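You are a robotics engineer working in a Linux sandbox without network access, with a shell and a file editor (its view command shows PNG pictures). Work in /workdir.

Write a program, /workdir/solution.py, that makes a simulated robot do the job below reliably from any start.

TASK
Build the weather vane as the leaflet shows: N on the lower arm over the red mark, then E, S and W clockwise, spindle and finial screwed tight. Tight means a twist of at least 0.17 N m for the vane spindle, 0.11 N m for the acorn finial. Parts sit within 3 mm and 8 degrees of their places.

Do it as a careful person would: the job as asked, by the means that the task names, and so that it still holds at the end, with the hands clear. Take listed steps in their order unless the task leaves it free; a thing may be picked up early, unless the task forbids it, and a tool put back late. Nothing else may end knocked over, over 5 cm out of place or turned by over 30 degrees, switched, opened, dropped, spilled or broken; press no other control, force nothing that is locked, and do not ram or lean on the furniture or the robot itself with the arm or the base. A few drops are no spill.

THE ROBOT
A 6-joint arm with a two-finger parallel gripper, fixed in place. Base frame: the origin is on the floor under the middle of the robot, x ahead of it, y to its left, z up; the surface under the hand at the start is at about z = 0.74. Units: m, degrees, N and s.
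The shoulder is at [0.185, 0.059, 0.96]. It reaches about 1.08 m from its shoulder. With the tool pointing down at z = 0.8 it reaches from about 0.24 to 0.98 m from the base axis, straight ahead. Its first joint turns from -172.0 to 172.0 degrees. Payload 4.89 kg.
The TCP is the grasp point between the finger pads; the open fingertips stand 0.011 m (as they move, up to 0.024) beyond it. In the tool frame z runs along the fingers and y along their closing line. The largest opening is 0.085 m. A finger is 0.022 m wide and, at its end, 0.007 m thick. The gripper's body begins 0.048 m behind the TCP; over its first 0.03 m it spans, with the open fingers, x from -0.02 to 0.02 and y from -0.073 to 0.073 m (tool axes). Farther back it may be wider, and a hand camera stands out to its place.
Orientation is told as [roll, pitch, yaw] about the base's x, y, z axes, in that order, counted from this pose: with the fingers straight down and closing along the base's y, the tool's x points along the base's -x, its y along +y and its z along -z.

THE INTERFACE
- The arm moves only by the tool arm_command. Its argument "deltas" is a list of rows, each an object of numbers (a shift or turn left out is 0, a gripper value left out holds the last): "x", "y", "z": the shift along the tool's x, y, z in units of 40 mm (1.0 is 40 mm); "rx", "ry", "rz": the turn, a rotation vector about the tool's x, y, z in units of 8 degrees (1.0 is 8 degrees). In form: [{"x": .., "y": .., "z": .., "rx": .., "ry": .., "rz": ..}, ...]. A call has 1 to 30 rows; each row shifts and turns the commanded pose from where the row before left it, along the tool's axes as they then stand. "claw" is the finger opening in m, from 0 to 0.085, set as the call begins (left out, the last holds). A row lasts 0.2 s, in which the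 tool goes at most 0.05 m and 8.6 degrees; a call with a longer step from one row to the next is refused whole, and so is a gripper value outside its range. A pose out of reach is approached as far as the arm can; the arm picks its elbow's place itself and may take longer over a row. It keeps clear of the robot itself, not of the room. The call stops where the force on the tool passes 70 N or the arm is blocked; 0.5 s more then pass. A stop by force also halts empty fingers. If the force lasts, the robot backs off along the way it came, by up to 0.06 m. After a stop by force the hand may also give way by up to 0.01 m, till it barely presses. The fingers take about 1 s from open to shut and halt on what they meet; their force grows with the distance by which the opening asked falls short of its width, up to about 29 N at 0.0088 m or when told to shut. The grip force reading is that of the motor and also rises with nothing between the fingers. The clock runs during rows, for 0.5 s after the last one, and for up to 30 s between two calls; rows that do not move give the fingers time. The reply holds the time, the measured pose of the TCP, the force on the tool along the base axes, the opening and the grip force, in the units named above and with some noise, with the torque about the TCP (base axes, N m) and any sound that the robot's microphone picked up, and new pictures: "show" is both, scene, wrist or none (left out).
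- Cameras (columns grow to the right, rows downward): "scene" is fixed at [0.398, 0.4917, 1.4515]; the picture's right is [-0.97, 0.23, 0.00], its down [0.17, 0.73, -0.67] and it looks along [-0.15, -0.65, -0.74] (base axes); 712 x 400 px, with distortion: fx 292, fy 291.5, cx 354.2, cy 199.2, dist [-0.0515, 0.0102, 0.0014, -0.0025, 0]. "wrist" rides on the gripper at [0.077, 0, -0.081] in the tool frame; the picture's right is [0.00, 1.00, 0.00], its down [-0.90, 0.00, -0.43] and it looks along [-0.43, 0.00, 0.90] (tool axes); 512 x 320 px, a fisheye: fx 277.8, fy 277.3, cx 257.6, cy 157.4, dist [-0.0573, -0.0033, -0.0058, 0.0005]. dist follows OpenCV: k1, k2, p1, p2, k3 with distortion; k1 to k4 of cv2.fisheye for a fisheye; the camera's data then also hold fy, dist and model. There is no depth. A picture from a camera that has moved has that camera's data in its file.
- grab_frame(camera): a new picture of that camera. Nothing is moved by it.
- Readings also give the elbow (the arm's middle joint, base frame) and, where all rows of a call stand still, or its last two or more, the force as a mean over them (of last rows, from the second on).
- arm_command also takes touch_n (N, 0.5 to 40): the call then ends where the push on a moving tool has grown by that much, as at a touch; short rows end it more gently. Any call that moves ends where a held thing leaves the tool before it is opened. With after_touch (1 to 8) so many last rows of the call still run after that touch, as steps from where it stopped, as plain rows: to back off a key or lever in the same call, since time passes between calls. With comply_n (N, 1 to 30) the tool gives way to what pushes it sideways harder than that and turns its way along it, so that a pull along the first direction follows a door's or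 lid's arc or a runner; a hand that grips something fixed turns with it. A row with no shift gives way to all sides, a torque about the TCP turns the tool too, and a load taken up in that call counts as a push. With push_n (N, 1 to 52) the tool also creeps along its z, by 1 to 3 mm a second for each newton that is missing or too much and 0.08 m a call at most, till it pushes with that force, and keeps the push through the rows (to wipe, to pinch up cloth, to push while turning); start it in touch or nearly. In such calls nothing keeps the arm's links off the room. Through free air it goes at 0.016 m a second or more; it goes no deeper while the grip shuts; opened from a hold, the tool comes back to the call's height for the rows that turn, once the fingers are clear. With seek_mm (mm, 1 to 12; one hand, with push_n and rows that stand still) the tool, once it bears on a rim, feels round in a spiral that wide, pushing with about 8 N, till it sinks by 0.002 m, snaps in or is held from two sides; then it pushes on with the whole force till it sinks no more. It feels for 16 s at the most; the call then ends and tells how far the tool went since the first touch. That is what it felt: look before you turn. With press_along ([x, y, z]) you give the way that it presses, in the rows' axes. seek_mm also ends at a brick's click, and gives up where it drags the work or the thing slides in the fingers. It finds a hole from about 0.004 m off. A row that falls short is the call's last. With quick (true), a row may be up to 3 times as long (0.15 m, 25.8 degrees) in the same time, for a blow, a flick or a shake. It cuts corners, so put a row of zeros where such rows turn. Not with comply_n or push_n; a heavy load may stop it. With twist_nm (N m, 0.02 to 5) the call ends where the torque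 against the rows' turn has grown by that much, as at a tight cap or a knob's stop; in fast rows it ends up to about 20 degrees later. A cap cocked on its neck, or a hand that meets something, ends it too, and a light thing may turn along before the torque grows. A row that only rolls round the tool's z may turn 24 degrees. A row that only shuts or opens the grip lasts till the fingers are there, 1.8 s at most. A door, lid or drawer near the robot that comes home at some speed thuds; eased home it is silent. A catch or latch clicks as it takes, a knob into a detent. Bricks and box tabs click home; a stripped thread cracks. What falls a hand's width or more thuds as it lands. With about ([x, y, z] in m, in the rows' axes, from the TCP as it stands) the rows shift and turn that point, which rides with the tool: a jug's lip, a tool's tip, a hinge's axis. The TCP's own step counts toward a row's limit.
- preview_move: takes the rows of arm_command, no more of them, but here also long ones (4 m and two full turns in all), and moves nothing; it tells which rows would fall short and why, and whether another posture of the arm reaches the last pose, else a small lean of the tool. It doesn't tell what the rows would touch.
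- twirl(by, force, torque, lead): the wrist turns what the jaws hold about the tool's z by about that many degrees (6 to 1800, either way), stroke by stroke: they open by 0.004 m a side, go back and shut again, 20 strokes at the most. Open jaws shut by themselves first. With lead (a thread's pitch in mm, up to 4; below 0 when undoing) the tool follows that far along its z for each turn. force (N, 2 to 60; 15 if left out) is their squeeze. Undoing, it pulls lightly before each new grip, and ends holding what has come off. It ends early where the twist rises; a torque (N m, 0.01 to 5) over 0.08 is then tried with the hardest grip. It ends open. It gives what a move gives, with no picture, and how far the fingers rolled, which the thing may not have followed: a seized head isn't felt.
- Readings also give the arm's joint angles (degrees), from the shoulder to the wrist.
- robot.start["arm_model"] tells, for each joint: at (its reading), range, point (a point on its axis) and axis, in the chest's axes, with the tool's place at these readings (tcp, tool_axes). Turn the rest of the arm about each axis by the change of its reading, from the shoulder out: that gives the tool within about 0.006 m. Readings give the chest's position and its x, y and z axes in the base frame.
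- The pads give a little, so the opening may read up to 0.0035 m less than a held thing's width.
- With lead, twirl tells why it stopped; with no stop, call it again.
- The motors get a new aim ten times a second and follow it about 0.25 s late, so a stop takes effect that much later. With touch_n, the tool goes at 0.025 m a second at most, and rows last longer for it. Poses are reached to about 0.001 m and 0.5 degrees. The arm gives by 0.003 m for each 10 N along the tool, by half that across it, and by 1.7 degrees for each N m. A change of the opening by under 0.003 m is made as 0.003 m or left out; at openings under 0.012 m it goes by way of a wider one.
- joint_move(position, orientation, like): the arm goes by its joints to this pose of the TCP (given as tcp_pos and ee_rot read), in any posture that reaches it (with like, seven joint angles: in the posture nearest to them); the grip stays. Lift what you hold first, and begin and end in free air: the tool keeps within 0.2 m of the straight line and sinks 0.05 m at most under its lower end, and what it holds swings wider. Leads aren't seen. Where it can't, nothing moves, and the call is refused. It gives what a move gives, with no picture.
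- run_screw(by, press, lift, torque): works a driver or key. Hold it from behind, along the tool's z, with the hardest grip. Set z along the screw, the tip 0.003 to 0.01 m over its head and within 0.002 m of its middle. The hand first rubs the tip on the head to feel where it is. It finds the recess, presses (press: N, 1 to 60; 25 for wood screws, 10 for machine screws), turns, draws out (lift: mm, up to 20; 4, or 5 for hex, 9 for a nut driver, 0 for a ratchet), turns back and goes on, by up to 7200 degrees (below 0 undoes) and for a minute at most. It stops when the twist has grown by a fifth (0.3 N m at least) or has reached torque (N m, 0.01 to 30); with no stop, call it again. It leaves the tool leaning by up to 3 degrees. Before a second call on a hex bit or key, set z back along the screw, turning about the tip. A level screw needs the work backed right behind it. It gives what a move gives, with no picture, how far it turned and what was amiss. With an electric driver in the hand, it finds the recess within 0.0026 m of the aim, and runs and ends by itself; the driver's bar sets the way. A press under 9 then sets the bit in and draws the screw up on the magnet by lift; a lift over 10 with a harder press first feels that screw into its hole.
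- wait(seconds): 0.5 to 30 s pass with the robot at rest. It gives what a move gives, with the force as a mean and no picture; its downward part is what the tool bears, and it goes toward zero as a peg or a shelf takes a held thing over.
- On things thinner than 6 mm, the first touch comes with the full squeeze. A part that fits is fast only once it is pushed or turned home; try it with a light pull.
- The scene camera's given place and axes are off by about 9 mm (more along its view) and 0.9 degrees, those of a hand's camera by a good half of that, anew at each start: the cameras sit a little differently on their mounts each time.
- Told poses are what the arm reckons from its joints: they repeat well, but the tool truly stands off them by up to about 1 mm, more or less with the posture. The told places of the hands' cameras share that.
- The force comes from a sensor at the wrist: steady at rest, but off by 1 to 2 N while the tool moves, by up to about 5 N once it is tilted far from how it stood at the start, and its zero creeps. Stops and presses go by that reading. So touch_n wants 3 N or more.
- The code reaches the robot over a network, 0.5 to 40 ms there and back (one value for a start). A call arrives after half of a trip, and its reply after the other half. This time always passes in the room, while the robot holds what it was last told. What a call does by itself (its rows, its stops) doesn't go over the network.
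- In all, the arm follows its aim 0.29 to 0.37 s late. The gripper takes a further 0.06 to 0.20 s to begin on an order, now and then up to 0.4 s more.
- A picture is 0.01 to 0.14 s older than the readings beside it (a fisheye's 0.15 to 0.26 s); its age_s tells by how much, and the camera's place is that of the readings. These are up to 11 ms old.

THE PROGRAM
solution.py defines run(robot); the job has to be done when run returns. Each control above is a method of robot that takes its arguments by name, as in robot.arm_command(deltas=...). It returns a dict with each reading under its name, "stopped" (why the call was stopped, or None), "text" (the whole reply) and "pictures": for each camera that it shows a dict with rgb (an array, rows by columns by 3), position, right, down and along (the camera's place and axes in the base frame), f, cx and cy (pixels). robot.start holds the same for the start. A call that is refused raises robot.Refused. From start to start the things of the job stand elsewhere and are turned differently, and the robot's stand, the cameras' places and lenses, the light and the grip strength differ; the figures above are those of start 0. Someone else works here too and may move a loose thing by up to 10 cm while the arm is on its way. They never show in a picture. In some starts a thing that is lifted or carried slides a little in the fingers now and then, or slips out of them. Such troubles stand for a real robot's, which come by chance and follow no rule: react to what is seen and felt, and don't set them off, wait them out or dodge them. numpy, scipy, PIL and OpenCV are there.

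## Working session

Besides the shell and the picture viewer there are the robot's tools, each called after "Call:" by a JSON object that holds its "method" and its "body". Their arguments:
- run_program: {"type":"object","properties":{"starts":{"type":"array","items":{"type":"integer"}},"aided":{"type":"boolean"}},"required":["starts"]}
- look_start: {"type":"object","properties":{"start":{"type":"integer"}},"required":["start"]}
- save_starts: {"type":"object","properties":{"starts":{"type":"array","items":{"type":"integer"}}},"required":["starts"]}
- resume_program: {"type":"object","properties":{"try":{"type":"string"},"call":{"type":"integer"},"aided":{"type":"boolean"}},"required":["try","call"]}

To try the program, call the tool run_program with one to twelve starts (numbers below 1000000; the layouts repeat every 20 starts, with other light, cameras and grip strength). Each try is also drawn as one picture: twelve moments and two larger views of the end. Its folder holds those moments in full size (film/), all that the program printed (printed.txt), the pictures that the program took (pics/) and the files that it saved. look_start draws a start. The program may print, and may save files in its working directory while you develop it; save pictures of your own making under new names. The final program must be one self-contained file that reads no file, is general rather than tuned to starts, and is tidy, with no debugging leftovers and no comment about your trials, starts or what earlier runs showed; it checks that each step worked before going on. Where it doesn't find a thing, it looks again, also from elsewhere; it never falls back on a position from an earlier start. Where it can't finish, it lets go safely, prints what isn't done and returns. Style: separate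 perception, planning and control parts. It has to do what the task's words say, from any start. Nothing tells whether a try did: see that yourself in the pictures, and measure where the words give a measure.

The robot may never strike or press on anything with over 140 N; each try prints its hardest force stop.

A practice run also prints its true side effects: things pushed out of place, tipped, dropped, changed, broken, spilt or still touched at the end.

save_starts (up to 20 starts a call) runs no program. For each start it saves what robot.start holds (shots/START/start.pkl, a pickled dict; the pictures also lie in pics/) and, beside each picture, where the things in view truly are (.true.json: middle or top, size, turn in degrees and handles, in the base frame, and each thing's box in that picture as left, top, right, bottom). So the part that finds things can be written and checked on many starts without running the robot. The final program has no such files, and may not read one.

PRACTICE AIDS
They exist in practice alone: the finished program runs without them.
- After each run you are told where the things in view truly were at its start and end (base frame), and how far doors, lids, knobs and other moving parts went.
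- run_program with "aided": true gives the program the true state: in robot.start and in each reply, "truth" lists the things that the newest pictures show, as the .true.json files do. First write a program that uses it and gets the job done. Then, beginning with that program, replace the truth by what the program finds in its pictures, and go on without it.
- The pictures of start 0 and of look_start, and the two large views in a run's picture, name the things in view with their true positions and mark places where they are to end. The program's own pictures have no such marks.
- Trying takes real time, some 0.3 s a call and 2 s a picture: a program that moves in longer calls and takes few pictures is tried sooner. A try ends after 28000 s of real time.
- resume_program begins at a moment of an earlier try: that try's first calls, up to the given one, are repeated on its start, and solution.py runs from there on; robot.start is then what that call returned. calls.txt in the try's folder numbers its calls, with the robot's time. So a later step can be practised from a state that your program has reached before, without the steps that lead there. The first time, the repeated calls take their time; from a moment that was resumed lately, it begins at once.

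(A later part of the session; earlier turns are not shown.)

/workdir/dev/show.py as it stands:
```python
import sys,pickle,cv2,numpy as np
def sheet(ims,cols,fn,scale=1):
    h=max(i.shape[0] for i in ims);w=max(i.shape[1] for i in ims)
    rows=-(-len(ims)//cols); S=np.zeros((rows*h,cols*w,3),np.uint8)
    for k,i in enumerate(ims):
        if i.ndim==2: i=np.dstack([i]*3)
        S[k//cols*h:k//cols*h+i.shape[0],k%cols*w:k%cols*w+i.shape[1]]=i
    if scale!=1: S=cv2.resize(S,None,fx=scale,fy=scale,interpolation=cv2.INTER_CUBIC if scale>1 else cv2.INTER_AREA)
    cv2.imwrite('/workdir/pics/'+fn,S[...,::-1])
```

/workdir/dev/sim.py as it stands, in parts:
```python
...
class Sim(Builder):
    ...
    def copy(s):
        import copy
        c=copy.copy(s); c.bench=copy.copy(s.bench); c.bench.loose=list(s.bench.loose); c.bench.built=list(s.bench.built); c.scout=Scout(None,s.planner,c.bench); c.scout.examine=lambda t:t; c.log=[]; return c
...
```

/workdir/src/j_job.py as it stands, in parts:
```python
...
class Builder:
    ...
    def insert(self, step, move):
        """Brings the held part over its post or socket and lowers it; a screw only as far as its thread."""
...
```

Call:
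{"method": "run_program", "body": {"starts": [122,123,124,125,126,127], "aided": false}}

```text
start 122: the program ran to its end; ended at 1508 s after 544 calls; force stops 0; side effects: none; picture: runs/037_start122/film.png
truly, at the start (base frame, m): vane foot middle [0.614, -0.424, 0.803], turned 56.0 degrees; iron skirt middle [0.501, -0.356, 0.751], turned 155.0 degrees; large copper ball middle [0.425, -0.437, 0.761], turned 104.0 degrees; wide brass collar middle [0.305, -0.401, 0.748], turned 39.0 degrees; compass arm middle [0.55, -0.13, 0.755], turned 41.0 degrees; compass arm middle [0.818, -0.249, 0.762], turned -162.0 degrees; iron washer middle [0.226, -0.581, 0.744], turned 107.0 degrees; small copper ball middle [0.41, -0.318, 0.754], turned -148.0 degrees; small brass ring middle [0.515, -0.743, 0.744], turned -22.0 degrees; vane arrow middle [0.596, -0.741, 0.768], turned -38.0 degrees; small brass ring middle [0.504, -0.185, 0.744], turned -35.0 degrees; east letter middle [0.686, -0.099, 0.78], turned -137.0 degrees; north letter middle [0.635, -0.147, 0.78], turned -137.0 degrees; west letter middle [0.583, -0.195, 0.78], turned -137.0 degrees; south letter middle [0.532, -0.243, 0.78], turned -137.0 degrees; vane spindle middle [0.334, -0.695, 0.794], turned -158.0 degrees
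truly, at the end (base frame, m): vane foot middle [0.612, -0.424, 0.803], turned 56.0 degrees; iron skirt middle [0.613, -0.424, 0.763], turned 163.0 degrees; large copper ball middle [0.612, -0.423, 0.795], turned 118.0 degrees; wide brass collar middle [0.612, -0.423, 0.823], turned 64.0 degrees; compass arm middle [0.612, -0.424, 0.85], turned -34.0 degrees; compass arm middle [0.612, -0.423, 0.842], turned 56.0 degrees; iron washer middle [0.612, -0.423, 0.852], turned 148.0 degrees; small copper ball middle [0.612, -0.423, 0.9], turned -118.0 degrees; small brass ring middle [0.612, -0.424, 0.95], turned -56.0 degrees; vane arrow middle [0.624, -0.406, 0.95], turned 57.0 degrees; small brass ring middle [0.612, -0.423, 0.918], turned -48.0 degrees; east letter middle [0.699, -0.483, 0.876], turned 146.0 degrees; north letter middle [0.671, -0.336, 0.868], turned 56.0 degrees; west letter middle [0.525, -0.365, 0.876], turned 146.0 degrees; south letter middle [0.553, -0.511, 0.868], turned 56.0 degrees; vane spindle middle [0.612, -0.424, 0.909], turned -159.0 degrees
The small copper ball: the fingers shut to 0 mm, not to 32 mm.
The weather vane is built.

start 123: the program ran to its end; ended at 1867 s after 701 calls; force stops 0; side effects: none; picture: runs/037_start123/film.png
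truly, at the start (base frame, m): vane foot middle [0.666, -0.38, 0.803], turned -46.0 degrees; iron skirt middle [0.517, -0.23, 0.751], turned -21.0 degrees; large copper ball middle [0.351, -0.54, 0.761], turned 103.0 degrees; wide brass collar middle [0.244, -0.649, 0.748], turned 169.0 degrees; compass arm middle [0.811, -0.144, 0.75], turned 21.0 degrees; compass arm middle [0.887, -0.239, 0.76], turned 60.0 degrees; iron washer middle [0.442, -0.423, 0.744], turned 50.0 degrees; small copper ball middle [0.444, -0.339, 0.754], turned -49.0 degrees; small brass ring middle [0.473, -0.287, 0.744], turned -54.0 degrees; vane arrow middle [0.466, -0.689, 0.768], turned -51.0 degrees; small brass ring middle [0.619, -0.514, 0.744], turned -110.0 degrees; east letter middle [0.765, -0.03, 0.78], turned -148.0 degrees; north letter middle [0.706, -0.067, 0.78], turned -148.0 degrees; west letter middle [0.647, -0.105, 0.78], turned -148.0 degrees; south letter middle [0.587, -0.142, 0.78], turned -148.0 degrees; vane spindle middle [0.33, -0.673, 0.794], turned -133.0 degrees
truly, at the end (base frame, m): vane foot middle [0.666, -0.38, 0.803], turned -46.0 degrees; iron skirt middle [0.667, -0.38, 0.763], turned -23.0 degrees; large copper ball middle [0.666, -0.38, 0.795], turned 132.0 degrees; compass arm middle [0.667, -0.38, 0.85], turned 44.0 degrees; compass arm middle [0.667, -0.38, 0.842], turned -46.0 degrees; iron washer middle [0.667, -0.38, 0.852], turned 60.0 degrees; small copper ball middle [0.666, -0.38, 0.9], turned -38.0 degrees; small brass ring middle [0.667, -0.38, 0.918], turned -59.0 degrees; vane arrow middle [0.681, -0.395, 0.95], turned -47.0 degrees; small brass ring middle [0.667, -0.38, 0.95], turned -126.0 degrees; east letter middle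 [0.591, -0.453, 0.876], turned 44.0 degrees; north letter middle [0.74, -0.456, 0.868], turned -46.0 degrees; west letter middle [0.742, -0.308, 0.876], turned 44.0 degrees; south letter middle [0.593, -0.305, 0.868], turned -47.0 degrees; vane spindle middle [0.666, -0.38, 0.909], turned -121.0 degrees; acorn finial middle [0.666, -0.38, 0.975], turned 59.0 degrees
The weather vane is built.

start 124: the program ran to its end; ended at 1619 s after 634 calls; force stops 0; side effects: none; picture: runs/037_start124/film.png
truly, at the start (base frame, m): vane foot middle [0.452, -0.38, 0.803], turned 143.0 degrees; iron skirt middle [0.415, -0.23, 0.751], turned -148.0 degrees; large copper ball middle [0.31, -0.434, 0.761], turned -63.0 degrees; wide brass collar middle [0.22, -0.439, 0.748], turned -163.0 degrees; compass arm middle [0.764, -0.065, 0.75], turned -129.0 degrees; compass arm middle [0.867, -0.214, 0.757], turned -21.0 degrees; iron washer middle [0.621, -0.36, 0.744], turned -65.0 degrees; small copper ball middle [0.279, -0.329, 0.754], turned 133.0 degrees; small brass ring middle [0.147, -0.654, 0.744], turned 139.0 degrees; vane arrow middle [0.499, -0.542, 0.769], turned 40.0 degrees; small brass ring middle [0.382, -0.288, 0.744], turned -60.0 degrees; east letter middle [0.651, -0.01, 0.78], turned -135.0 degrees; north letter middle [0.602, -0.059, 0.78], turned -135.0 degrees; west letter middle [0.552, -0.108, 0.78], turned -135.0 degrees; south letter middle [0.503, -0.158, 0.78], turned -135.0 degrees; vane spindle middle [0.217, -0.614, 0.794], turned -155.0 degrees
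truly, at the end (base frame, m): vane foot middle [0.528, -0.315, 0.803], turned 154.0 degrees; iron skirt middle [0.528, -0.314, 0.763], turned -140.0 degrees; large copper ball middle [0.528, -0.315, 0.795], turned -31.0 degrees; wide brass collar middle [0.528, -0.315, 0.823], turned -114.0 degrees; compass arm middle [0.528, -0.315, 0.842], turned 154.0 degrees; compass arm middle [0.528, -0.315, 0.85], turned -116.0 degrees; iron washer middle [0.528, -0.314, 0.852], turned -79.0 degrees; small copper ball middle [0.529, -0.315, 0.9], turned 163.0 degrees; small brass ring middle [0.529, -0.315, 0.95], turned -172.0 degrees; vane arrow middle [0.51, -0.306, 0.95], turned 154.0 degrees; small brass ring middle [0.528, -0.315, 0.918], turned -50.0 degrees; east letter middle [0.575, -0.22, 0.876], turned -117.0 degrees; north letter middle [0.434, -0.27, 0.868], turned 154.0 degrees; west letter middle [0.483, -0.409, 0.876], turned -116.0 degrees; south letter middle [0.623, -0.361, 0.868], turned 154.0 degrees; vane spindle middle [0.528, -0.315, 0.909], turned -128.0 degrees
The weather vane is built.

start 125: the program ran to its end; ended at 1801 s after 642 calls; force stops 0; side effects: none; picture: runs/037_start125/film.png
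truly, at the start (base frame, m): vane foot middle [0.652, -0.353, 0.803], turned -137.0 degrees; iron skirt middle [0.473, -0.387, 0.751], turned 23.0 degrees; large copper ball middle [0.422, -0.467, 0.761], turned -59.0 degrees; wide brass collar middle [0.533, -0.574, 0.748], turned -122.0 degrees; compass arm middle [0.854, -0.259, 0.762], turned -134.0 degrees; compass arm middle [0.868, -0.36, 0.762], turned -153.0 degrees; iron washer middle [0.389, -0.787, 0.744], turned -35.0 degrees; small copper ball middle [0.313, -0.494, 0.754], turned -110.0 degrees; small brass ring middle [0.713, -0.44, 0.744], turned 153.0 degrees; vane arrow middle [0.604, -0.529, 0.768], turned -33.0 degrees; small brass ring middle [0.395, -0.665, 0.744], turned 62.0 degrees; east letter middle [0.875, -0.011, 0.78], turned -116.0 degrees; north letter middle [0.845, -0.074, 0.78], turned -116.0 degrees; west letter middle [0.814, -0.137, 0.78], turned -116.0 degrees; south letter middle [0.784, -0.2, 0.78], turned -116.0 degrees; vane spindle middle [0.486, -0.679, 0.794], turned -108.0 degrees
truly, at the end (base frame, m): vane foot middle [0.651, -0.354, 0.803], turned -137.0 degrees; iron skirt middle [0.651, -0.354, 0.763], turned 56.0 degrees; large copper ball middle [0.651, -0.354, 0.795], turned -46.0 degrees; compass arm middle [0.651, -0.354, 0.842], turned -136.0 degrees; compass arm middle [0.651, -0.354, 0.85], turned 133.0 degrees; iron washer middle [0.651, -0.354, 0.852], turned -8.0 degrees; small copper ball middle [0.651, -0.354, 0.9], turned -88.0 degrees; small brass ring middle [0.651, -0.354, 0.918], turned 128.0 degrees; vane arrow middle [0.636, -0.368, 0.95], turned -137.0 degrees; small brass ring middle [0.652, -0.354, 0.95], turned 150.0 degrees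; east letter middle [0.579, -0.277, 0.876], turned -47.0 degrees; north letter middle [0.575, -0.426, 0.868], turned -137.0 degrees; west letter middle [0.723, -0.431, 0.876], turned -47.0 degrees; south letter middle [0.727, -0.281, 0.868], turned -137.0 degrees; vane spindle middle [0.651, -0.354, 0.909], turned -118.0 degrees; acorn finial middle [0.651, -0.354, 0.975], turned -73.0 degrees
The iron skirt: the fingers met something on their way down.
The compass arm: it would not go home.
The weather vane is built.

start 126: the program ran to its end; ended at 1640 s after 644 calls; force stops 0; side effects: none; picture: runs/037_start126/film.png
truly, at the start (base frame, m): vane foot middle [0.595, -0.295, 0.803], turned -135.0 degrees; iron skirt middle [0.285, -0.443, 0.751], turned 7.0 degrees; large copper ball middle [0.384, -0.62, 0.761], turned 50.0 degrees; wide brass collar middle [0.656, -0.372, 0.748], turned -46.0 degrees; compass arm middle [0.782, -0.163, 0.757], turned -162.0 degrees; compass arm middle [0.958, -0.184, 0.75], turned -122.0 degrees; iron washer middle [0.253, -0.368, 0.744], turned 49.0 degrees; small copper ball middle [0.457, -0.259, 0.754], turned 101.0 degrees; small brass ring middle [0.421, -0.343, 0.744], turned -23.0 degrees; vane arrow middle [0.482, -0.466, 0.768], turned -45.0 degrees; small brass ring middle [0.598, -0.515, 0.744], turned -99.0 degrees; east letter middle [0.788, 0.026, 0.78], turned -135.0 degrees; north letter middle [0.739, -0.024, 0.78], turned -135.0 degrees; west letter middle [0.689, -0.073, 0.78], turned -135.0 degrees; south letter middle [0.639, -0.122, 0.78], turned -135.0 degrees; vane spindle middle [0.222, -0.572, 0.794], turned -145.0 degrees
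truly, at the end (base frame, m): vane foot middle [0.593, -0.297, 0.803], turned -134.0 degrees; iron skirt middle [0.593, -0.297, 0.763], turned 34.0 degrees; large copper ball middle [0.593, -0.297, 0.795], turned 79.0 degrees; compass arm middle [0.593, -0.297, 0.842], turned -134.0 degrees; compass arm middle [0.593, -0.297, 0.85], turned 136.0 degrees; iron washer middle [0.593, -0.297, 0.852], turned 80.0 degrees; small copper ball middle [0.593, -0.297, 0.9], turned 85.0 degrees; vane arrow middle [0.578, -0.312, 0.95], turned -135.0 degrees; small brass ring middle [0.593, -0.297, 0.95], turned -23.0 degrees; east letter middle [0.518, -0.224, 0.876], turned -44.0 degrees; north letter middle [0.521, -0.373, 0.868], turned -135.0 degrees; west letter middle [0.668, -0.37, 0.876], turned -44.0 degrees; south letter middle [0.666, -0.221, 0.868], turned -134.0 degrees; vane spindle middle [0.593, -0.297, 0.909], turned -129.0 degrees; acorn finial middle [0.593, -0.297, 0.975], turned 94.0 degrees
The wide brass collar: the fingers shut to 0 mm, not to 29 mm.
The weather vane is built.

start 127: the program ran to its end; ended at 1581 s after 577 calls; force stops 0; side effects: none; picture: runs/037_start127/film.png
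truly, at the start (base frame, m): vane foot middle [0.605, -0.5, 0.803], turned 139.0 degrees; iron skirt middle [0.647, -0.338, 0.751], turned -173.0 degrees; large copper ball middle [0.246, -0.727, 0.761], turned 47.0 degrees; wide brass collar middle [0.55, -0.306, 0.748], turned -116.0 degrees; compass arm middle [0.915, -0.13, 0.757], turned -128.0 degrees; compass arm middle [0.909, -0.276, 0.762], turned -132.0 degrees; iron washer middle [0.648, -0.209, 0.744], turned 128.0 degrees; small copper ball middle [0.491, -0.344, 0.754], turned -4.0 degrees; small brass ring middle [0.312, -0.697, 0.744], turned 123.0 degrees; vane arrow middle [0.459, -0.632, 0.768], turned 96.0 degrees; small brass ring middle [0.713, -0.433, 0.744], turned -33.0 degrees; east letter middle [0.762, -0.002, 0.78], turned -137.0 degrees; north letter middle [0.711, -0.05, 0.78], turned -137.0 degrees; west letter middle [0.661, -0.098, 0.78], turned -137.0 degrees; south letter middle [0.61, -0.146, 0.78], turned -137.0 degrees; vane spindle middle [0.272, -0.568, 0.794], turned -152.0 degrees
truly, at the end (base frame, m): vane foot middle [0.606, -0.501, 0.803], turned 139.0 degrees; iron skirt middle [0.606, -0.5, 0.763], turned -179.0 degrees; large copper ball middle [0.606, -0.501, 0.795], turned 83.0 degrees; compass arm middle [0.606, -0.5, 0.85], turned 49.0 degrees; compass arm middle [0.606, -0.5, 0.842], turned 139.0 degrees; iron washer middle [0.606, -0.5, 0.852], turned 101.0 degrees; small copper ball middle [0.606, -0.5, 0.9], turned -17.0 degrees; small brass ring middle [0.606, -0.5, 0.95], turned 143.0 degrees; vane arrow middle [0.59, -0.487, 0.95], turned 139.0 degrees; small brass ring middle [0.606, -0.501, 0.918], turned -44.0 degrees; east letter middle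 [0.675, -0.422, 0.876], turned -131.0 degrees; north letter middle [0.526, -0.431, 0.868], turned 139.0 degrees; west letter middle [0.537, -0.579, 0.876], turned -131.0 degrees; south letter middle [0.685, -0.569, 0.868], turned 139.0 degrees; vane spindle middle [0.606, -0.501, 0.909], turned -138.0 degrees; acorn finial middle [0.606, -0.501, 0.975], turned -136.0 degrees
The letter N: it would not go home.
The weather vane is built.
```

```bash
cd /workdir; export OMP_NUM_THREADS=1; cat dev/ends.py; python3 dev/ends.py 037; ls runs/037_start122; head -5 runs/037_start122/calls.txt; cat runs/037_start12?/printed.txt
```

```text
import sys,glob,cv2,numpy as np
sys.path.insert(0,'/workdir/dev')
from show import sheet
ims=[]
for d in sorted(glob.glob(f'/workdir/runs/{sys.argv[1]}*')):
    f=sorted(glob.glob(d+'/pics/*_wrist.png'),key=lambda f:int(f.split('/')[-1].split('_')[0]))
    for g in (f[-2],f[-1]):
        im=cv2.imread(g)[...,::-1]; im=np.uint8(255*(im/255)**0.75)[:,40:472].copy(); cv2.putText(im,d.split('/')[-1],(4,16),0,0.55,(255,255,0),1); ims.append(im)
sheet(ims,4,'a.png')
calls.txt
film
film.png
pics
printed.txt
solution.py
1 1.5 s arm_command
2 5.0 s arm_command
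3 5.8 s arm_command
4 8.3 s arm_command
5 9.2 s arm_command
The small copper ball: the fingers shut to 0 mm, not to 32 mm.
The weather vane is built.
The weather vane is built.
The weather vane is built.
The iron skirt: the fingers met something on their way down.
The compass arm: it would not go home.
The weather vane is built.
The wide brass collar: the fingers shut to 0 mm, not to 29 mm.
The weather vane is built.
The letter N: it would not go home.
The weather vane is built.
```

View /workdir/pics/a.png

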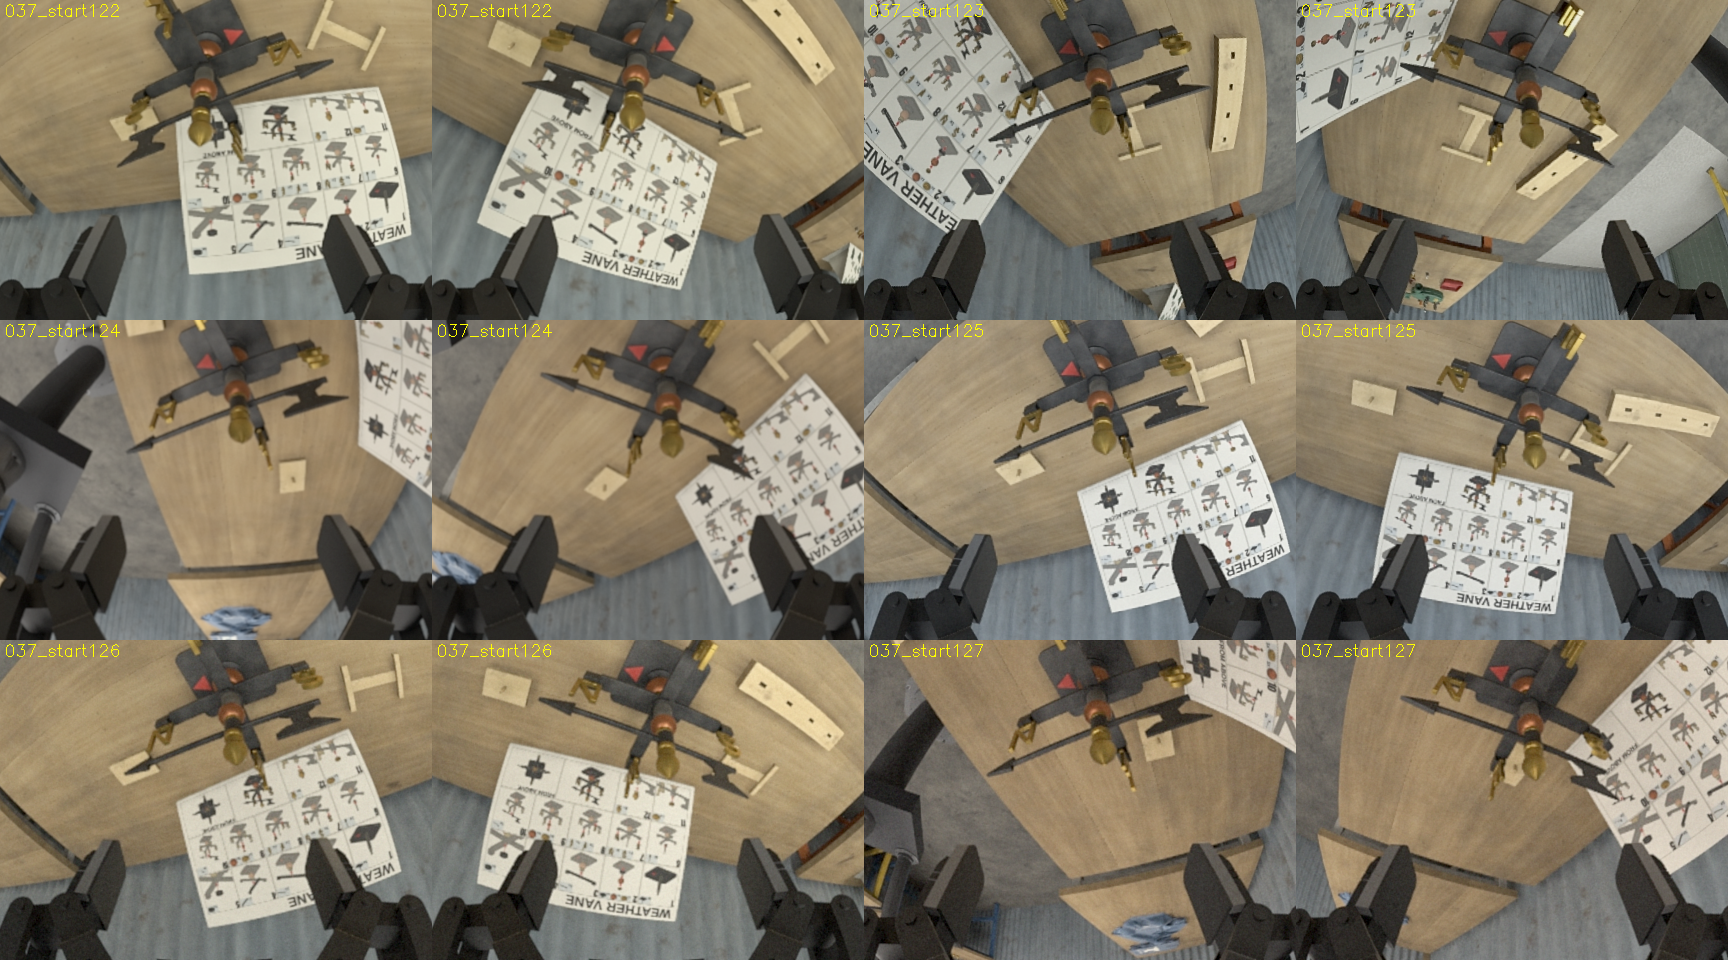

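Call:
{"method": "run_program", "body": {"starts": [128,129,130,131,132,133], "aided": false}}

```text
start 128: the program ran to its end; ended at 1734 s after 659 calls; force stops 0; side effects: none; picture: runs/038_start128/film.png
truly, at the start (base frame, m): vane foot middle [0.59, -0.409, 0.803], turned 108.0 degrees; iron skirt middle [0.356, -0.512, 0.751], turned -136.0 degrees; large copper ball middle [0.403, -0.784, 0.761], turned 57.0 degrees; wide brass collar middle [0.469, -0.333, 0.748], turned -25.0 degrees; compass arm middle [0.834, -0.144, 0.75], turned -149.0 degrees; compass arm middle [0.789, 0.058, 0.75], turned -140.0 degrees; iron washer middle [0.672, -0.303, 0.744], turned -60.0 degrees; small copper ball middle [0.273, -0.702, 0.754], turned 73.0 degrees; small brass ring middle [0.657, -0.554, 0.744], turned 66.0 degrees; vane arrow middle [0.658, -0.608, 0.749], turned -122.0 degrees; small brass ring middle [0.494, -0.556, 0.744], turned 70.0 degrees; east letter middle [0.82, -0.038, 0.78], turned -140.0 degrees; north letter middle [0.766, -0.084, 0.78], turned -140.0 degrees; west letter middle [0.713, -0.129, 0.78], turned -140.0 degrees; south letter middle [0.659, -0.174, 0.78], turned -140.0 degrees; vane spindle middle [0.435, -0.537, 0.794], turned -123.0 degrees
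truly, at the end (base frame, m): vane foot middle [0.59, -0.408, 0.803], turned 107.0 degrees; iron skirt middle [0.589, -0.408, 0.763], turned -98.0 degrees; large copper ball middle [0.59, -0.408, 0.795], turned 85.0 degrees; compass arm middle [0.59, -0.408, 0.842], turned 107.0 degrees; compass arm middle [0.59, -0.409, 0.85], turned -163.0 degrees; iron washer middle [0.59, -0.408, 0.852], turned -75.0 degrees; small copper ball middle [0.59, -0.409, 0.9], turned 121.0 degrees; small brass ring middle [0.59, -0.408, 0.95], turned 72.0 degrees; vane arrow middle [0.585, -0.388, 0.95], turned 105.0 degrees; small brass ring middle [0.589, -0.408, 0.918], turned 81.0 degrees; east letter middle [0.69, -0.378, 0.876], turned -162.0 degrees; north letter middle [0.56, -0.308, 0.868], turned 107.0 degrees; west letter middle [0.49, -0.439, 0.876], turned -162.0 degrees; south letter middle [0.62, -0.509, 0.868], turned 107.0 degrees; vane spindle middle [0.59, -0.408, 0.909], turned -123.0 degrees; acorn finial middle [0.59, -0.408, 0.975], turned -156.0 degrees
The small copper ball: the small copper ball is no longer where it was.
The weather vane is built.

start 129: the program ran to its end; ended at 1802 s after 675 calls; force stops 0; side effects: none; picture: runs/038_start129/film.png
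truly, at the start (base frame, m): vane foot middle [0.537, -0.492, 0.803], turned 136.0 degrees; iron skirt middle [0.603, -0.307, 0.751], turned 152.0 degrees; large copper ball middle [0.439, -0.381, 0.761], turned 118.0 degrees; wide brass collar middle [0.262, -0.799, 0.748], turned -52.0 degrees; compass arm middle [0.822, -0.229, 0.75], turned -127.0 degrees; compass arm middle [0.951, -0.388, 0.752], turned 167.0 degrees; iron washer middle [0.37, -0.557, 0.744], turned 175.0 degrees; small copper ball middle [0.581, -0.613, 0.754], turned 73.0 degrees; small brass ring middle [0.405, -0.759, 0.744], turned 152.0 degrees; vane arrow middle [0.424, -0.757, 0.768], turned 134.0 degrees; small brass ring middle [0.699, -0.407, 0.744], turned 141.0 degrees; east letter middle [0.804, -0.089, 0.78], turned -136.0 degrees; north letter middle [0.754, -0.138, 0.78], turned -136.0 degrees; west letter middle [0.704, -0.187, 0.78], turned -136.0 degrees; south letter middle [0.654, -0.236, 0.78], turned -136.0 degrees; vane spindle middle [0.369, -0.828, 0.794], turned -128.0 degrees
truly, at the end (base frame, m): vane foot middle [0.537, -0.492, 0.803], turned 136.0 degrees; iron skirt middle [0.537, -0.492, 0.763], turned 131.0 degrees; large copper ball middle [0.537, -0.492, 0.795], turned 118.0 degrees; compass arm middle [0.537, -0.492, 0.842], turned 136.0 degrees; compass arm middle [0.537, -0.492, 0.85], turned 46.0 degrees; iron washer middle [0.538, -0.492, 0.852], turned -173.0 degrees; small copper ball middle [0.537, -0.492, 0.9], turned 48.0 degrees; small brass ring middle [0.538, -0.492, 0.95], turned 165.0 degrees; vane arrow middle [0.523, -0.477, 0.95], turned 135.0 degrees; east letter middle [0.61, -0.417, 0.876], turned -133.0 degrees; north letter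 middle [0.464, -0.422, 0.87], turned 136.0 degrees; west letter middle [0.465, -0.567, 0.876], turned -134.0 degrees; south letter middle [0.613, -0.564, 0.868], turned 136.0 degrees; vane spindle middle [0.537, -0.492, 0.909], turned -134.0 degrees; acorn finial middle [0.537, -0.492, 0.975], turned 42.0 degrees
The iron skirt: the iron skirt left the fingers.
The letter N: the letter N left the fingers.
The letter W: the letter W left the fingers.
The weather vane is built.

start 130: the program ran to its end; ended at 1678 s after 575 calls; force stops 0; side effects: none; picture: runs/038_start130/film.png
truly, at the start (base frame, m): vane foot middle [0.512, -0.406, 0.803], turned 52.0 degrees; iron skirt middle [0.159, -0.538, 0.751], turned -105.0 degrees; large copper ball middle [0.267, -0.69, 0.761], turned 20.0 degrees; wide brass collar middle [0.366, -0.347, 0.748], turned -163.0 degrees; compass arm middle [0.673, -0.141, 0.762], turned -135.0 degrees; compass arm middle [0.8, -0.237, 0.757], turned 113.0 degrees; iron washer middle [0.439, -0.299, 0.744], turned -95.0 degrees; small copper ball middle [0.415, -0.559, 0.754], turned -105.0 degrees; small brass ring middle [0.207, -0.601, 0.744], turned 174.0 degrees; vane arrow middle [0.231, -0.347, 0.768], turned 53.0 degrees; small brass ring middle [0.461, -0.621, 0.744], turned 27.0 degrees; east letter middle [0.65, -0.063, 0.78], turned -139.0 degrees; north letter middle [0.597, -0.109, 0.78], turned -139.0 degrees; west letter middle [0.544, -0.155, 0.78], turned -139.0 degrees; south letter middle [0.491, -0.2, 0.78], turned -139.0 degrees; vane spindle middle [0.112, -0.667, 0.794], turned -157.0 degrees
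truly, at the end (base frame, m): vane foot middle [0.512, -0.402, 0.803], turned 52.0 degrees; iron skirt middle [0.512, -0.402, 0.763], turned -60.0 degrees; large copper ball middle [0.512, -0.403, 0.795], turned 56.0 degrees; compass arm middle [0.511, -0.402, 0.842], turned 52.0 degrees; compass arm middle [0.512, -0.402, 0.85], turned 142.0 degrees; iron washer middle [0.512, -0.401, 0.852], turned 155.0 degrees; small copper ball middle [0.511, -0.402, 0.9], turned -86.0 degrees; small brass ring middle [0.512, -0.402, 0.95], turned 162.0 degrees; vane arrow middle [0.525, -0.386, 0.95], turned 52.0 degrees; small brass ring middle [0.512, -0.402, 0.918], turned 35.0 degrees; east letter middle [0.594, -0.468, 0.876], turned 142.0 degrees; north letter middle [0.576, -0.32, 0.868], turned 52.0 degrees; west letter middle [0.429, -0.337, 0.876], turned 142.0 degrees; south letter middle [0.447, -0.485, 0.868], turned 52.0 degrees; vane spindle middle [0.512, -0.402, 0.909], turned -130.0 degrees; acorn finial middle [0.512, -0.402, 0.975], turned -172.0 degrees
The wide brass collar: the wide brass collar left the fingers.
The weather vane is built.

start 131: the program ran to its end; ended at 1546 s after 605 calls; force stops 0; side effects: none; picture: runs/038_start131/film.png
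truly, at the start (base frame, m): vane foot middle [0.498, -0.357, 0.803], turned 22.0 degrees; iron skirt middle [0.327, -0.424, 0.751], turned -154.0 degrees; large copper ball middle [0.168, -0.464, 0.761], turned -6.0 degrees; wide brass collar middle [0.295, -0.348, 0.748], turned 51.0 degrees; compass arm middle [0.678, -0.124, 0.76], turned 46.0 degrees; compass arm middle [0.695, -0.239, 0.762], turned -121.0 degrees; iron washer middle [0.426, -0.467, 0.744], turned -149.0 degrees; small copper ball middle [0.312, -0.257, 0.754], turned 60.0 degrees; small brass ring middle [0.285, -0.52, 0.744], turned -67.0 degrees; vane arrow middle [0.025, -0.633, 0.768], turned 127.0 degrees; small brass ring middle [0.194, -0.402, 0.744], turned 26.0 degrees; east letter middle [0.518, -0.039, 0.78], turned -130.0 degrees; north letter middle [0.473, -0.093, 0.78], turned -130.0 degrees; west letter middle [0.427, -0.146, 0.78], turned -130.0 degrees; south letter middle [0.382, -0.199, 0.78], turned -130.0 degrees; vane spindle middle [0.243, -0.684, 0.794], turned -154.0 degrees
truly, at the end (base frame, m): vane foot middle [0.498, -0.357, 0.803], turned 22.0 degrees; iron skirt middle [0.497, -0.357, 0.763], turned -133.0 degrees; large copper ball middle [0.497, -0.357, 0.795], turned 29.0 degrees; compass arm middle [0.498, -0.357, 0.85], turned -69.0 degrees; compass arm middle [0.497, -0.357, 0.842], turned 22.0 degrees; iron washer middle [0.497, -0.358, 0.852], turned 92.0 degrees; small copper ball middle [0.498, -0.357, 0.9], turned 65.0 degrees; small brass ring middle [0.498, -0.357, 0.918], turned -47.0 degrees; vane arrow middle [0.517, -0.35, 0.95], turned 20.0 degrees; small brass ring middle [0.497, -0.357, 0.95], turned 107.0 degrees; east letter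 middle [0.536, -0.455, 0.876], turned 112.0 degrees; north letter middle [0.595, -0.318, 0.868], turned 21.0 degrees; west letter middle [0.46, -0.26, 0.876], turned 112.0 degrees; south letter middle [0.4, -0.396, 0.868], turned 22.0 degrees; vane spindle middle [0.498, -0.357, 0.909], turned -134.0 degrees; acorn finial middle [0.498, -0.357, 0.975], turned -103.0 degrees
The weather vane is built.

start 132: the program ran to its end; ended at 1697 s after 646 calls; force stops 0; side effects: none; picture: runs/038_start132/film.png
truly, at the start (base frame, m): vane foot middle [0.677, -0.457, 0.803], turned 45.0 degrees; iron skirt middle [0.449, -0.427, 0.751], turned 57.0 degrees; large copper ball middle [0.339, -0.8, 0.761], turned 144.0 degrees; wide brass collar middle [0.414, -0.59, 0.748], turned -62.0 degrees; compass arm middle [0.836, -0.322, 0.762], turned -142.0 degrees; compass arm middle [0.782, -0.243, 0.75], turned 50.0 degrees; iron washer middle [0.601, -0.282, 0.744], turned -164.0 degrees; small copper ball middle [0.492, -0.542, 0.754], turned 62.0 degrees; small brass ring middle [0.199, -0.61, 0.744], turned 98.0 degrees; vane arrow middle [0.577, -0.785, 0.768], turned -1.0 degrees; small brass ring middle [0.333, -0.504, 0.744], turned -124.0 degrees; east letter middle [0.825, -0.085, 0.78], turned -146.0 degrees; north letter middle [0.768, -0.124, 0.78], turned -146.0 degrees; west letter middle [0.71, -0.164, 0.78], turned -146.0 degrees; south letter middle [0.652, -0.203, 0.78], turned -146.0 degrees; vane spindle middle [0.393, -0.747, 0.794], turned -132.0 degrees
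truly, at the end (base frame, m): vane foot middle [0.678, -0.457, 0.803], turned 45.0 degrees; iron skirt middle [0.678, -0.456, 0.763], turned 74.0 degrees; large copper ball middle [0.677, -0.457, 0.795], turned 89.0 degrees; compass arm middle [0.678, -0.457, 0.842], turned 45.0 degrees; compass arm middle [0.678, -0.457, 0.85], turned -45.0 degrees; iron washer middle [0.678, -0.457, 0.852], turned -162.0 degrees; small copper ball middle [0.678, -0.457, 0.9], turned 79.0 degrees; small brass ring middle [0.678, -0.456, 0.95], turned 87.0 degrees; vane arrow middle [0.693, -0.442, 0.95], turned 45.0 degrees; small brass ring middle [0.678, -0.456, 0.918], turned -91.0 degrees; east letter middle [0.752, -0.531, 0.876], turned 135.0 degrees; north letter middle [0.752, -0.382, 0.868], turned 45.0 degrees; west letter middle [0.604, -0.382, 0.876], turned 135.0 degrees; south letter middle [0.604, -0.531, 0.868], turned 45.0 degrees; vane spindle middle [0.678, -0.457, 0.909], turned 92.0 degrees; acorn finial middle [0.678, -0.457, 0.975], turned 1.0 degrees
The large copper ball: the large copper ball left the fingers.
The iron washer: the iron washer left the fingers.
The small brass ring: the small brass ring left the fingers.
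The weather vane is built.

start 133: the program ran to its end; ended at 1800 s after 678 calls; force stops 0; side effects: none; picture: runs/038_start133/film.png
truly, at the start (base frame, m): vane foot middle [0.521, -0.355, 0.803], turned -25.0 degrees; iron skirt middle [0.474, -0.164, 0.751], turned 72.0 degrees; large copper ball middle [0.394, -0.288, 0.761], turned -29.0 degrees; wide brass collar middle [0.313, -0.444, 0.748], turned -12.0 degrees; compass arm middle [0.967, -0.108, 0.757], turned -151.0 degrees; compass arm middle [0.877, -0.232, 0.762], turned -150.0 degrees; iron washer middle [0.634, -0.46, 0.744], turned 94.0 degrees; small copper ball middle [0.419, -0.484, 0.754], turned -132.0 degrees; small brass ring middle [0.627, -0.536, 0.744], turned 56.0 degrees; vane arrow middle [0.429, -0.738, 0.769], turned -73.0 degrees; small brass ring middle [0.305, -0.373, 0.744], turned 37.0 degrees; east letter middle [0.805, -0.086, 0.78], turned -145.0 degrees; north letter middle [0.748, -0.126, 0.78], turned -145.0 degrees; west letter middle [0.691, -0.167, 0.78], turned -145.0 degrees; south letter middle [0.634, -0.207, 0.78], turned -145.0 degrees; vane spindle middle [0.24, -0.663, 0.794], turned -98.0 degrees
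truly, at the end (base frame, m): vane foot middle [0.52, -0.354, 0.803], turned -24.0 degrees; iron skirt middle [0.52, -0.354, 0.763], turned 61.0 degrees; large copper ball middle [0.519, -0.354, 0.795], turned -19.0 degrees; wide brass collar middle [0.519, -0.355, 0.823], turned -2.0 degrees; compass arm middle [0.519, -0.355, 0.85], turned 65.0 degrees; compass arm middle [0.52, -0.355, 0.842], turned 156.0 degrees; iron washer middle [0.519, -0.355, 0.852], turned 67.0 degrees; small copper ball middle [0.52, -0.355, 0.9], turned -151.0 degrees; small brass ring middle [0.519, -0.354, 0.918], turned 50.0 degrees; vane arrow middle [0.538, -0.364, 0.95], turned -25.0 degrees; small brass ring middle [0.519, -0.355, 0.95], turned 58.0 degrees; east letter middle [0.475, -0.45, 0.876], turned 67.0 degrees; north letter middle [0.615, -0.398, 0.868], turned -24.0 degrees; west letter middle [0.563, -0.26, 0.876], turned 66.0 degrees; south letter middle [0.424, -0.311, 0.868], turned -24.0 degrees; vane spindle middle [0.52, -0.354, 0.909], turned -90.0 degrees
The wide brass collar: the fingers shut to 0 mm, not to 29 mm.
The weather vane is built.
```

```bash
cd /workdir; export OMP_NUM_THREADS=1; python3 dev/ends.py 038; ls runs/038_start129/pics | grep png | tr '\n' ' '; ls runs/038_start129/film; cat dev/show.py; cat dev/dv.py
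```

```text
000_scene.png 000_wrist.png 003_wrist.png 006_wrist.png 009_wrist.png 011_wrist.png 014_wrist.png 017_wrist.png 019_wrist.png 022_wrist.png 026_wrist.png 028_wrist.png 031_wrist.png 033_wrist.png 036_wrist.png 039_wrist.png 041_wrist.png 044_wrist.png 046_wrist.png 049_wrist.png 051_wrist.png 054_wrist.png 056_wrist.png 059_wrist.png 061_wrist.png 064_wrist.png 066_wrist.png 069_wrist.png 071_wrist.png 074_wrist.png 077_wrist.png 079_wrist.png 081_wrist.png 084_wrist.png 086_wrist.png 089_wrist.png 100_wrist.png 102_wrist.png 105_wrist.png 107_wrist.png 110_wrist.png 112_wrist.png 114_wrist.png 117_wrist.png 119_wrist.png 121_wrist.png 134_wrist.png 137_wrist.png 139_wrist.png 146_wrist.png 153_wrist.png 155_wrist.png 157_wrist.png 160_wrist.png 162_wrist.png 169_wrist.png 179_wrist.png 181_wrist.png 183_wrist.png 186_wrist.png 188_wrist.png 194_wrist.png 201_wrist.png 203_wrist.png 206_wrist.png 208_wrist.png 210_wrist.png 221_wrist.png 223_wrist.png 225_wrist.png 240_wrist.png 243_wrist.png 245_wrist.png 251_wrist.png 260_wrist.png 262_wrist.png 264_wrist.png 266_wrist.png 268_wrist.png 276_wrist.png 288_wrist.png 290_wrist.png 292_wrist.png 294_wrist.png 296_wrist.png 305_wrist.png 317_wrist.png 319_wrist.png 321_wrist.png 328_wrist.png 344_wrist.png 346_wrist.png 370_wrist.png 373_wrist.png 383_wrist.png 385_wrist.png 387_wrist.png 389_wrist.png 391_wrist.png 393_wrist.png 395_wrist.png 405_wrist.png 407_wrist.png 409_wrist.png 411_wrist.png 413_wrist.png 415_wrist.png 422_wrist.png 430_wrist.png 432_wrist.png 434_wrist.png 436_wrist.png 438_wrist.png 444_wrist.png 455_wrist.png 457_wrist.png 459_wrist.png 461_wrist.png 463_wrist.png 469_wrist.png 476_wrist.png 492_wrist.png 494_wrist.png 496_wrist.png 498_wrist.png 501_wrist.png 513_wrist.png 515_wrist.png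 517_wrist.png 519_wrist.png 521_wrist.png 523_wrist.png 532_wrist.png 540_wrist.png 542_wrist.png 544_wrist.png 546_wrist.png 548_wrist.png 550_wrist.png 552_wrist.png 554_wrist.png 556_wrist.png 566_wrist.png 577_wrist.png 579_wrist.png 581_wrist.png 583_wrist.png 585_wrist.png 593_wrist.png 600_wrist.png 602_wrist.png 604_wrist.png 606_wrist.png 608_wrist.png 614_wrist.png 626_wrist.png 628_wrist.png 630_wrist.png 632_wrist.png 635_wrist.png 645_wrist.png 658_wrist.png 660_wrist.png 662_wrist.png 664_wrist.png 666_wrist.png 677_wrist.png 679_wrist.png 681_wrist.png 695_wrist.png 697_wrist.png 699_wrist.png 709_wrist.png 720_wrist.png 722_wrist.png 724_wrist.png 726_wrist.png 728_wrist.png 730_wrist.png 732_wrist.png 734_wrist.png 00_0s.png
01_41s.png
02_92s.png
03_169s.png
04_244s.png
05_377s.png
06_525s.png
07_908s.png
08_1063s.png
09_1244s.png
10_1531s.png
11_1802s.png
import sys,pickle,cv2,numpy as np
def sheet(ims,cols,fn,scale=1):
    h=max(i.shape[0] for i in ims);w=max(i.shape[1] for i in ims)
    rows=-(-len(ims)//cols); S=np.zeros((rows*h,cols*w,3),np.uint8)
    for k,i in enumerate(ims):
        if i.ndim==2: i=np.dstack([i]*3)
        S[k//cols*h:k//cols*h+i.shape[0],k%cols*w:k%cols*w+i.shape[1]]=i
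    if scale!=1: S=cv2.resize(S,None,fx=scale,fy=scale,interpolation=cv2.INTER_CUBIC if scale>1 else cv2.INTER_AREA)
    cv2.imwrite('/workdir/pics/'+fn,S[...,::-1])
import sys,pickle,glob,time,os
sys.path.insert(0,'/workdir/dev')
from show import sheet
for f in sorted(glob.glob('/workdir/src/[a-z]_*.py')): exec(compile(open(f).read(),f,'exec'))
np.set_printoptions(precision=2,suppress=True,linewidth=170)
def pose_of(o): return Pose(o['tcp_pos'],Rotation.from_euler('xyz',o['ee_rot'],degrees=True).as_matrix()@FINGERS_DOWN)
def pics_of(L,err=np.zeros(6),margin=18,wood=None):
    P=[Picture(l['pic'],pose_of(l['o']),l['o']['width']) for l in L]
    for p in P: p.mount(err,margin)
    if wood is None: wood=wood_colour(P[5:10] if len(P)>10 else P)
    for p in P: p.develop(wood)
    return P
def overlay(p,things,k=2,gam=0.7,mask=True):
    im=cv2.resize(np.uint8(255*(p.rgb/255)**gam),None,fx=k,fy=k,interpolation=cv2.INTER_CUBIC)
    if mask:
        c,_=cv2.findContours(cv2.resize(np.uint8(p.free),None,fx=k,fy=k,interpolation=cv2.INTER_NEAREST),cv2.RETR_LIST,cv2.CHAIN_APPROX_NONE); cv2.drawContours(im,c,-1,(255,0,255),1)
    for t in things:
        if not p.faces(t): continue
        for _,uv in contours(p.camera,t.kind.pieces,t.pose):
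            cv2.polylines(im,[np.int32(((uv+0.5)*k-0.5)*16)],False,(0,255,255),1,cv2.LINE_AA,4)
    return im

def grid(im,m,step=0.01):
    im=np.ascontiguousarray(np.uint8(np.clip(im,0,255)))
    k=int(round(step/m.cell))
    im[::k,::k]=(0,255,255); im[1::k*5,::k*5]=(255,0,0);im[::k*5,1::k*5]=(255,0,0)
    return im
NAMES={'vane foot':FOOT,'iron skirt':SKIRT,'large copper ball':LARGE_BALL,'wide brass collar':COLLAR,'compass arm':ARM,'iron washer':WASHER,'small copper ball':SMALL_BALL,'small brass ring':RING,'vane arrow':ARROW,'east letter':EAST,'north letter':NORTH,'west letter':WEST,'south letter':SOUTH,'vane spindle':SPINDLE,'acorn finial':FINIAL}
PARTS=[SKIRT,LARGE_BALL,COLLAR,ARM,ARM,WASHER,SPINDLE,*LETTERS,SMALL_BALL,RING,ARROW,RING,FINIAL]
def compare(found,truth):
    out=[]
    for t in found:
        c=[u for u in truth if NAMES.get(u['name']) is t.kind]
        if not c: out.append(f"{t.kind.name[-6:]}:?f{getattr(t,'fill',0):.2f}"); continue
        u=min(c,key=lambda u:np.linalg.norm(u['centre']-t.middle)); e=(t.middle-u['centre'])*1000
        y=wrap(t.pose.yaw-u['yaw']); y=0 if t.kind.round and t.pose.lean<20 else (wrap(2*y)/2 if t.kind in(ARM,WEST) else y)
        bad=np.abs(e).max()>3 or abs(y)>4 or abs(t.pose.lean-u['tilt'])>4
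        out.append((f"**{t.kind.name}:{e.round(0)} y{y:.0f} l{t.pose.lean:.0f}/{u['tilt']}" if bad else f"{t.kind.name[-6:]}:{np.abs(e).max():.1f}")+f" f{getattr(t,'fill',0):.2f}")
    return ' | '.join(out)
KINDS={k.name:k for k in PARTS+[FOOT,LEAFLET,*FIXTURES]}
def unplain(t): return None if t is None else Thing(KINDS[t[0]],Pose(t[1],t[2]))
class Run:
    def __init__(s,name):
        s.dir=glob.glob(f'/workdir/runs/{name}*')[0] if not os.path.isdir(f'/workdir/runs/{name}') else f'/workdir/runs/{name}'
        s.d=pickle.load(open(s.dir+'/log.pkl','rb')); s.cache={}
        s.files=dict(zip(sorted(s.d['pics']),sorted(glob.glob(s.dir+'/pics/*_wrist.png'),key=lambda f:int(os.path.basename(f).split('_')[0]))[-len(s.d['pics']):]))
    def pic(s,n):
        if n not in s.cache:
            m=s.d['pics'][n]; data=dict(s.d['calls'][n-1]['r']['pictures']['wrist']); data['rgb']=cv2.imread(s.files[n])[...,::-1]
            p=Picture(data,Pose(*m['tool']),m['opening'],unplain(m['load'])); p.mount(s.d['mount'],10); p.develop(s.d['wood']); p.n=n; s.cache[n]=p
        return s.cache[n]
    def bench(s,st):
        b=Bench(); b.table=st['table']; b.foot=None if st['foot'] is None else Pose(*st['foot']); b.fixed=[unplain(t) for t in st['fixed']]; b.loose=[unplain(t) for t in st['loose']]; b.built=[STEPS[i] for i in st['built']]; b.facing=st['facing']; return b
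    def events(s,name): return [e for e in s.d['events'] if e['name']==name]
    def truth(s,n=None):
        T={}
        for c in s.d['calls'][:n]:
            for t in c['r'].get('truth') or []: T[(t['name'],tuple(np.round(t['centre'],2)))]=t
        return list(T.values())
    def update(s,e):
        b=s.bench(e['state']); P=[s.pic(n) for n in e['args'][0]]
        D=[t for t in b.loose+b.fixed if len(e['args'])>2 and any(t.kind.name==u[0] and np.allclose(t.pose.p,u[1]) for u in e['args'][2])]
        b.update(P,e['args'][1],D); return b,P
def crop(a,uv,r=40,k=3):
    a=np.pad(a,((r,r),(r,r))+((0,0),)*(a.ndim-2)); u,v=np.int32(np.clip(uv,0,(511,319))); return np.uint8(np.clip(cv2.resize(a[v:v+2*r,u:u+2*r],None,fx=k,fy=k,interpolation=cv2.INTER_CUBIC),0,255))
def zoom(p,c,things=(),r=40,k=4,tones=True):
    uv=p.camera.project(np.array(c)); im=overlay(p,things,k=k); u,v=np.int32(np.clip(uv,0,(511,319)))
    im=np.pad(im,((r*k,r*k),(r*k,r*k),(0,0)))[v*k:(v+2*r)*k,u*k:(u+2*r)*k]
    return [im]+[crop(np.dstack([p.tone('brass')+p.tone('copper')*.5,p.tone('pale'),p.tone('iron')])*255,uv,r,k)]*tones

def truths(r,n):
    T=[]
    for c in r.d['calls'][max(0,n-70):n][::-1]:
        for t in c['r'].get('truth') or []:
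            if not any(u['name']==t['name'] and (np.linalg.norm(np.subtract(u['centre'],t['centre']))<.02 or t['name'] not in('compass arm','small brass ring')) for u in T): T.append(t)
    return T
```

View /workdir/pics/a.png

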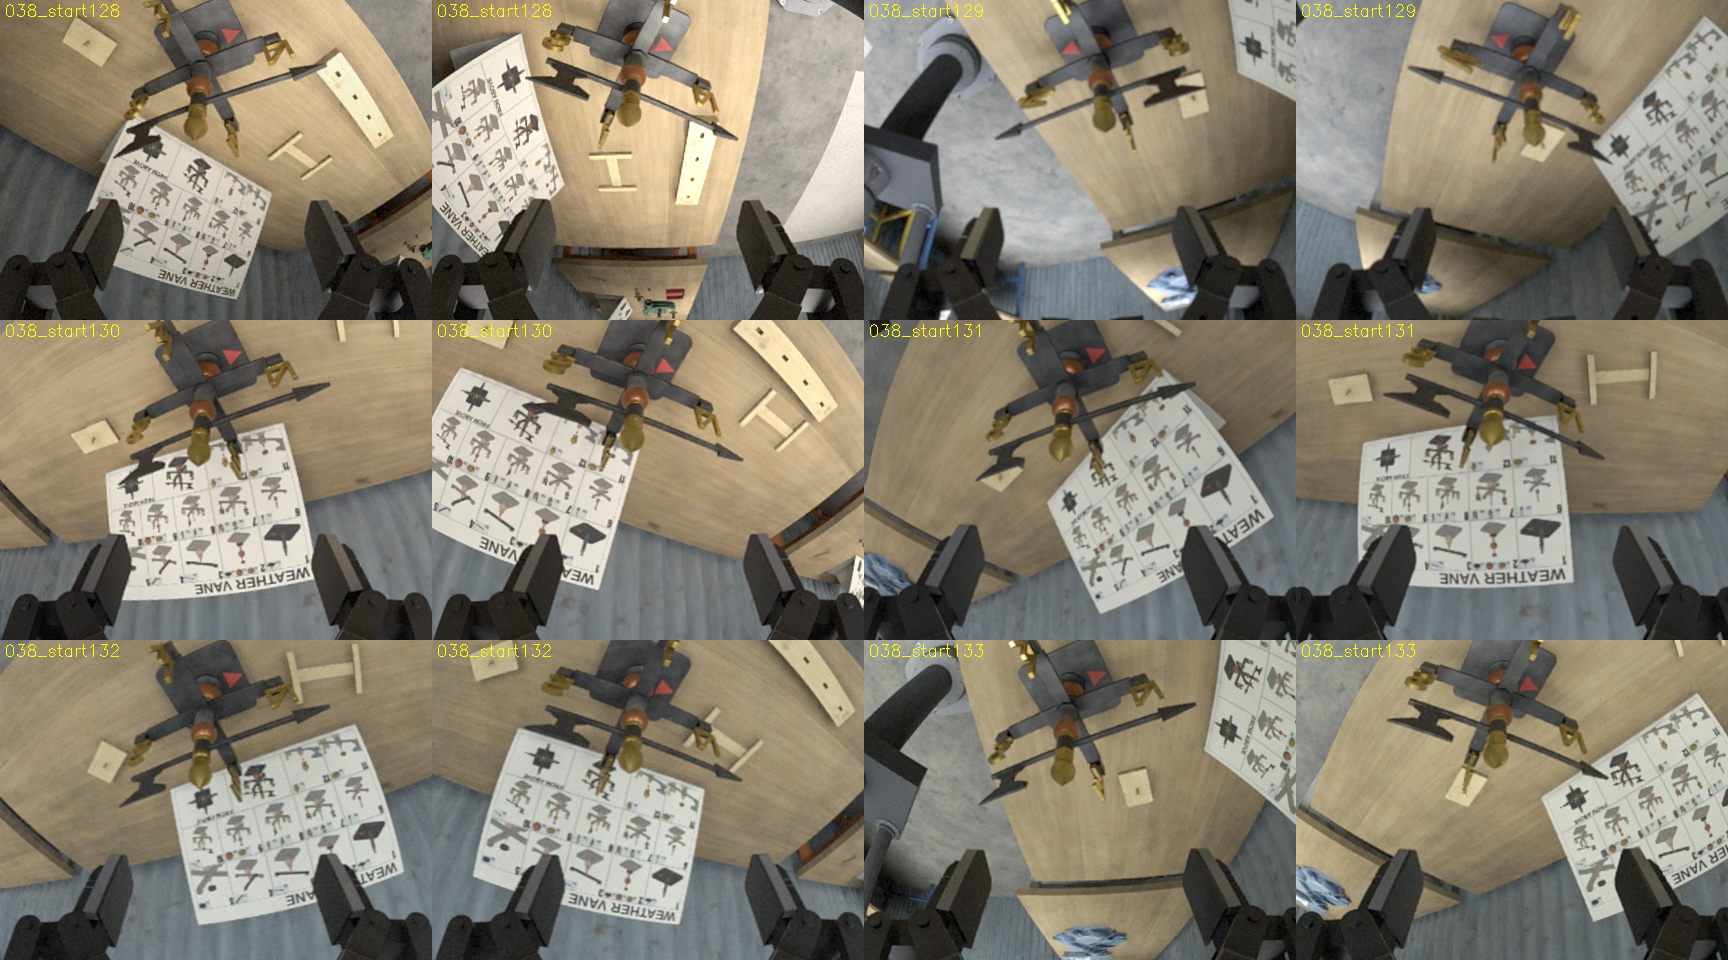

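```bash
cd /workdir; export OMP_NUM_THREADS=1; cat > dev/sh.py <<'E'
import sys,glob,cv2,numpy as np
sys.path.insert(0,'/workdir/dev')
from show import sheet
d=f'/workdir/runs/{sys.argv[1]}/pics/'
ims=[]
for n in sys.argv[2:]:
    im=cv2.imread(d+f'{int(n):03d}_wrist.png')[...,::-1]; im=np.uint8(255*(im/255)**0.75).copy(); cv2.putText(im,n,(4,16),0,0.55,(255,255,0),1); ims.append(im)
sheet(ims,4 if len(ims)>9 else 3,'a.png')
E
python3 dev/sh.py 038_start129 383 385 387 389 391 393 395 405 407 409 411 413 415 422 430 432
```

```text
(no output)
```

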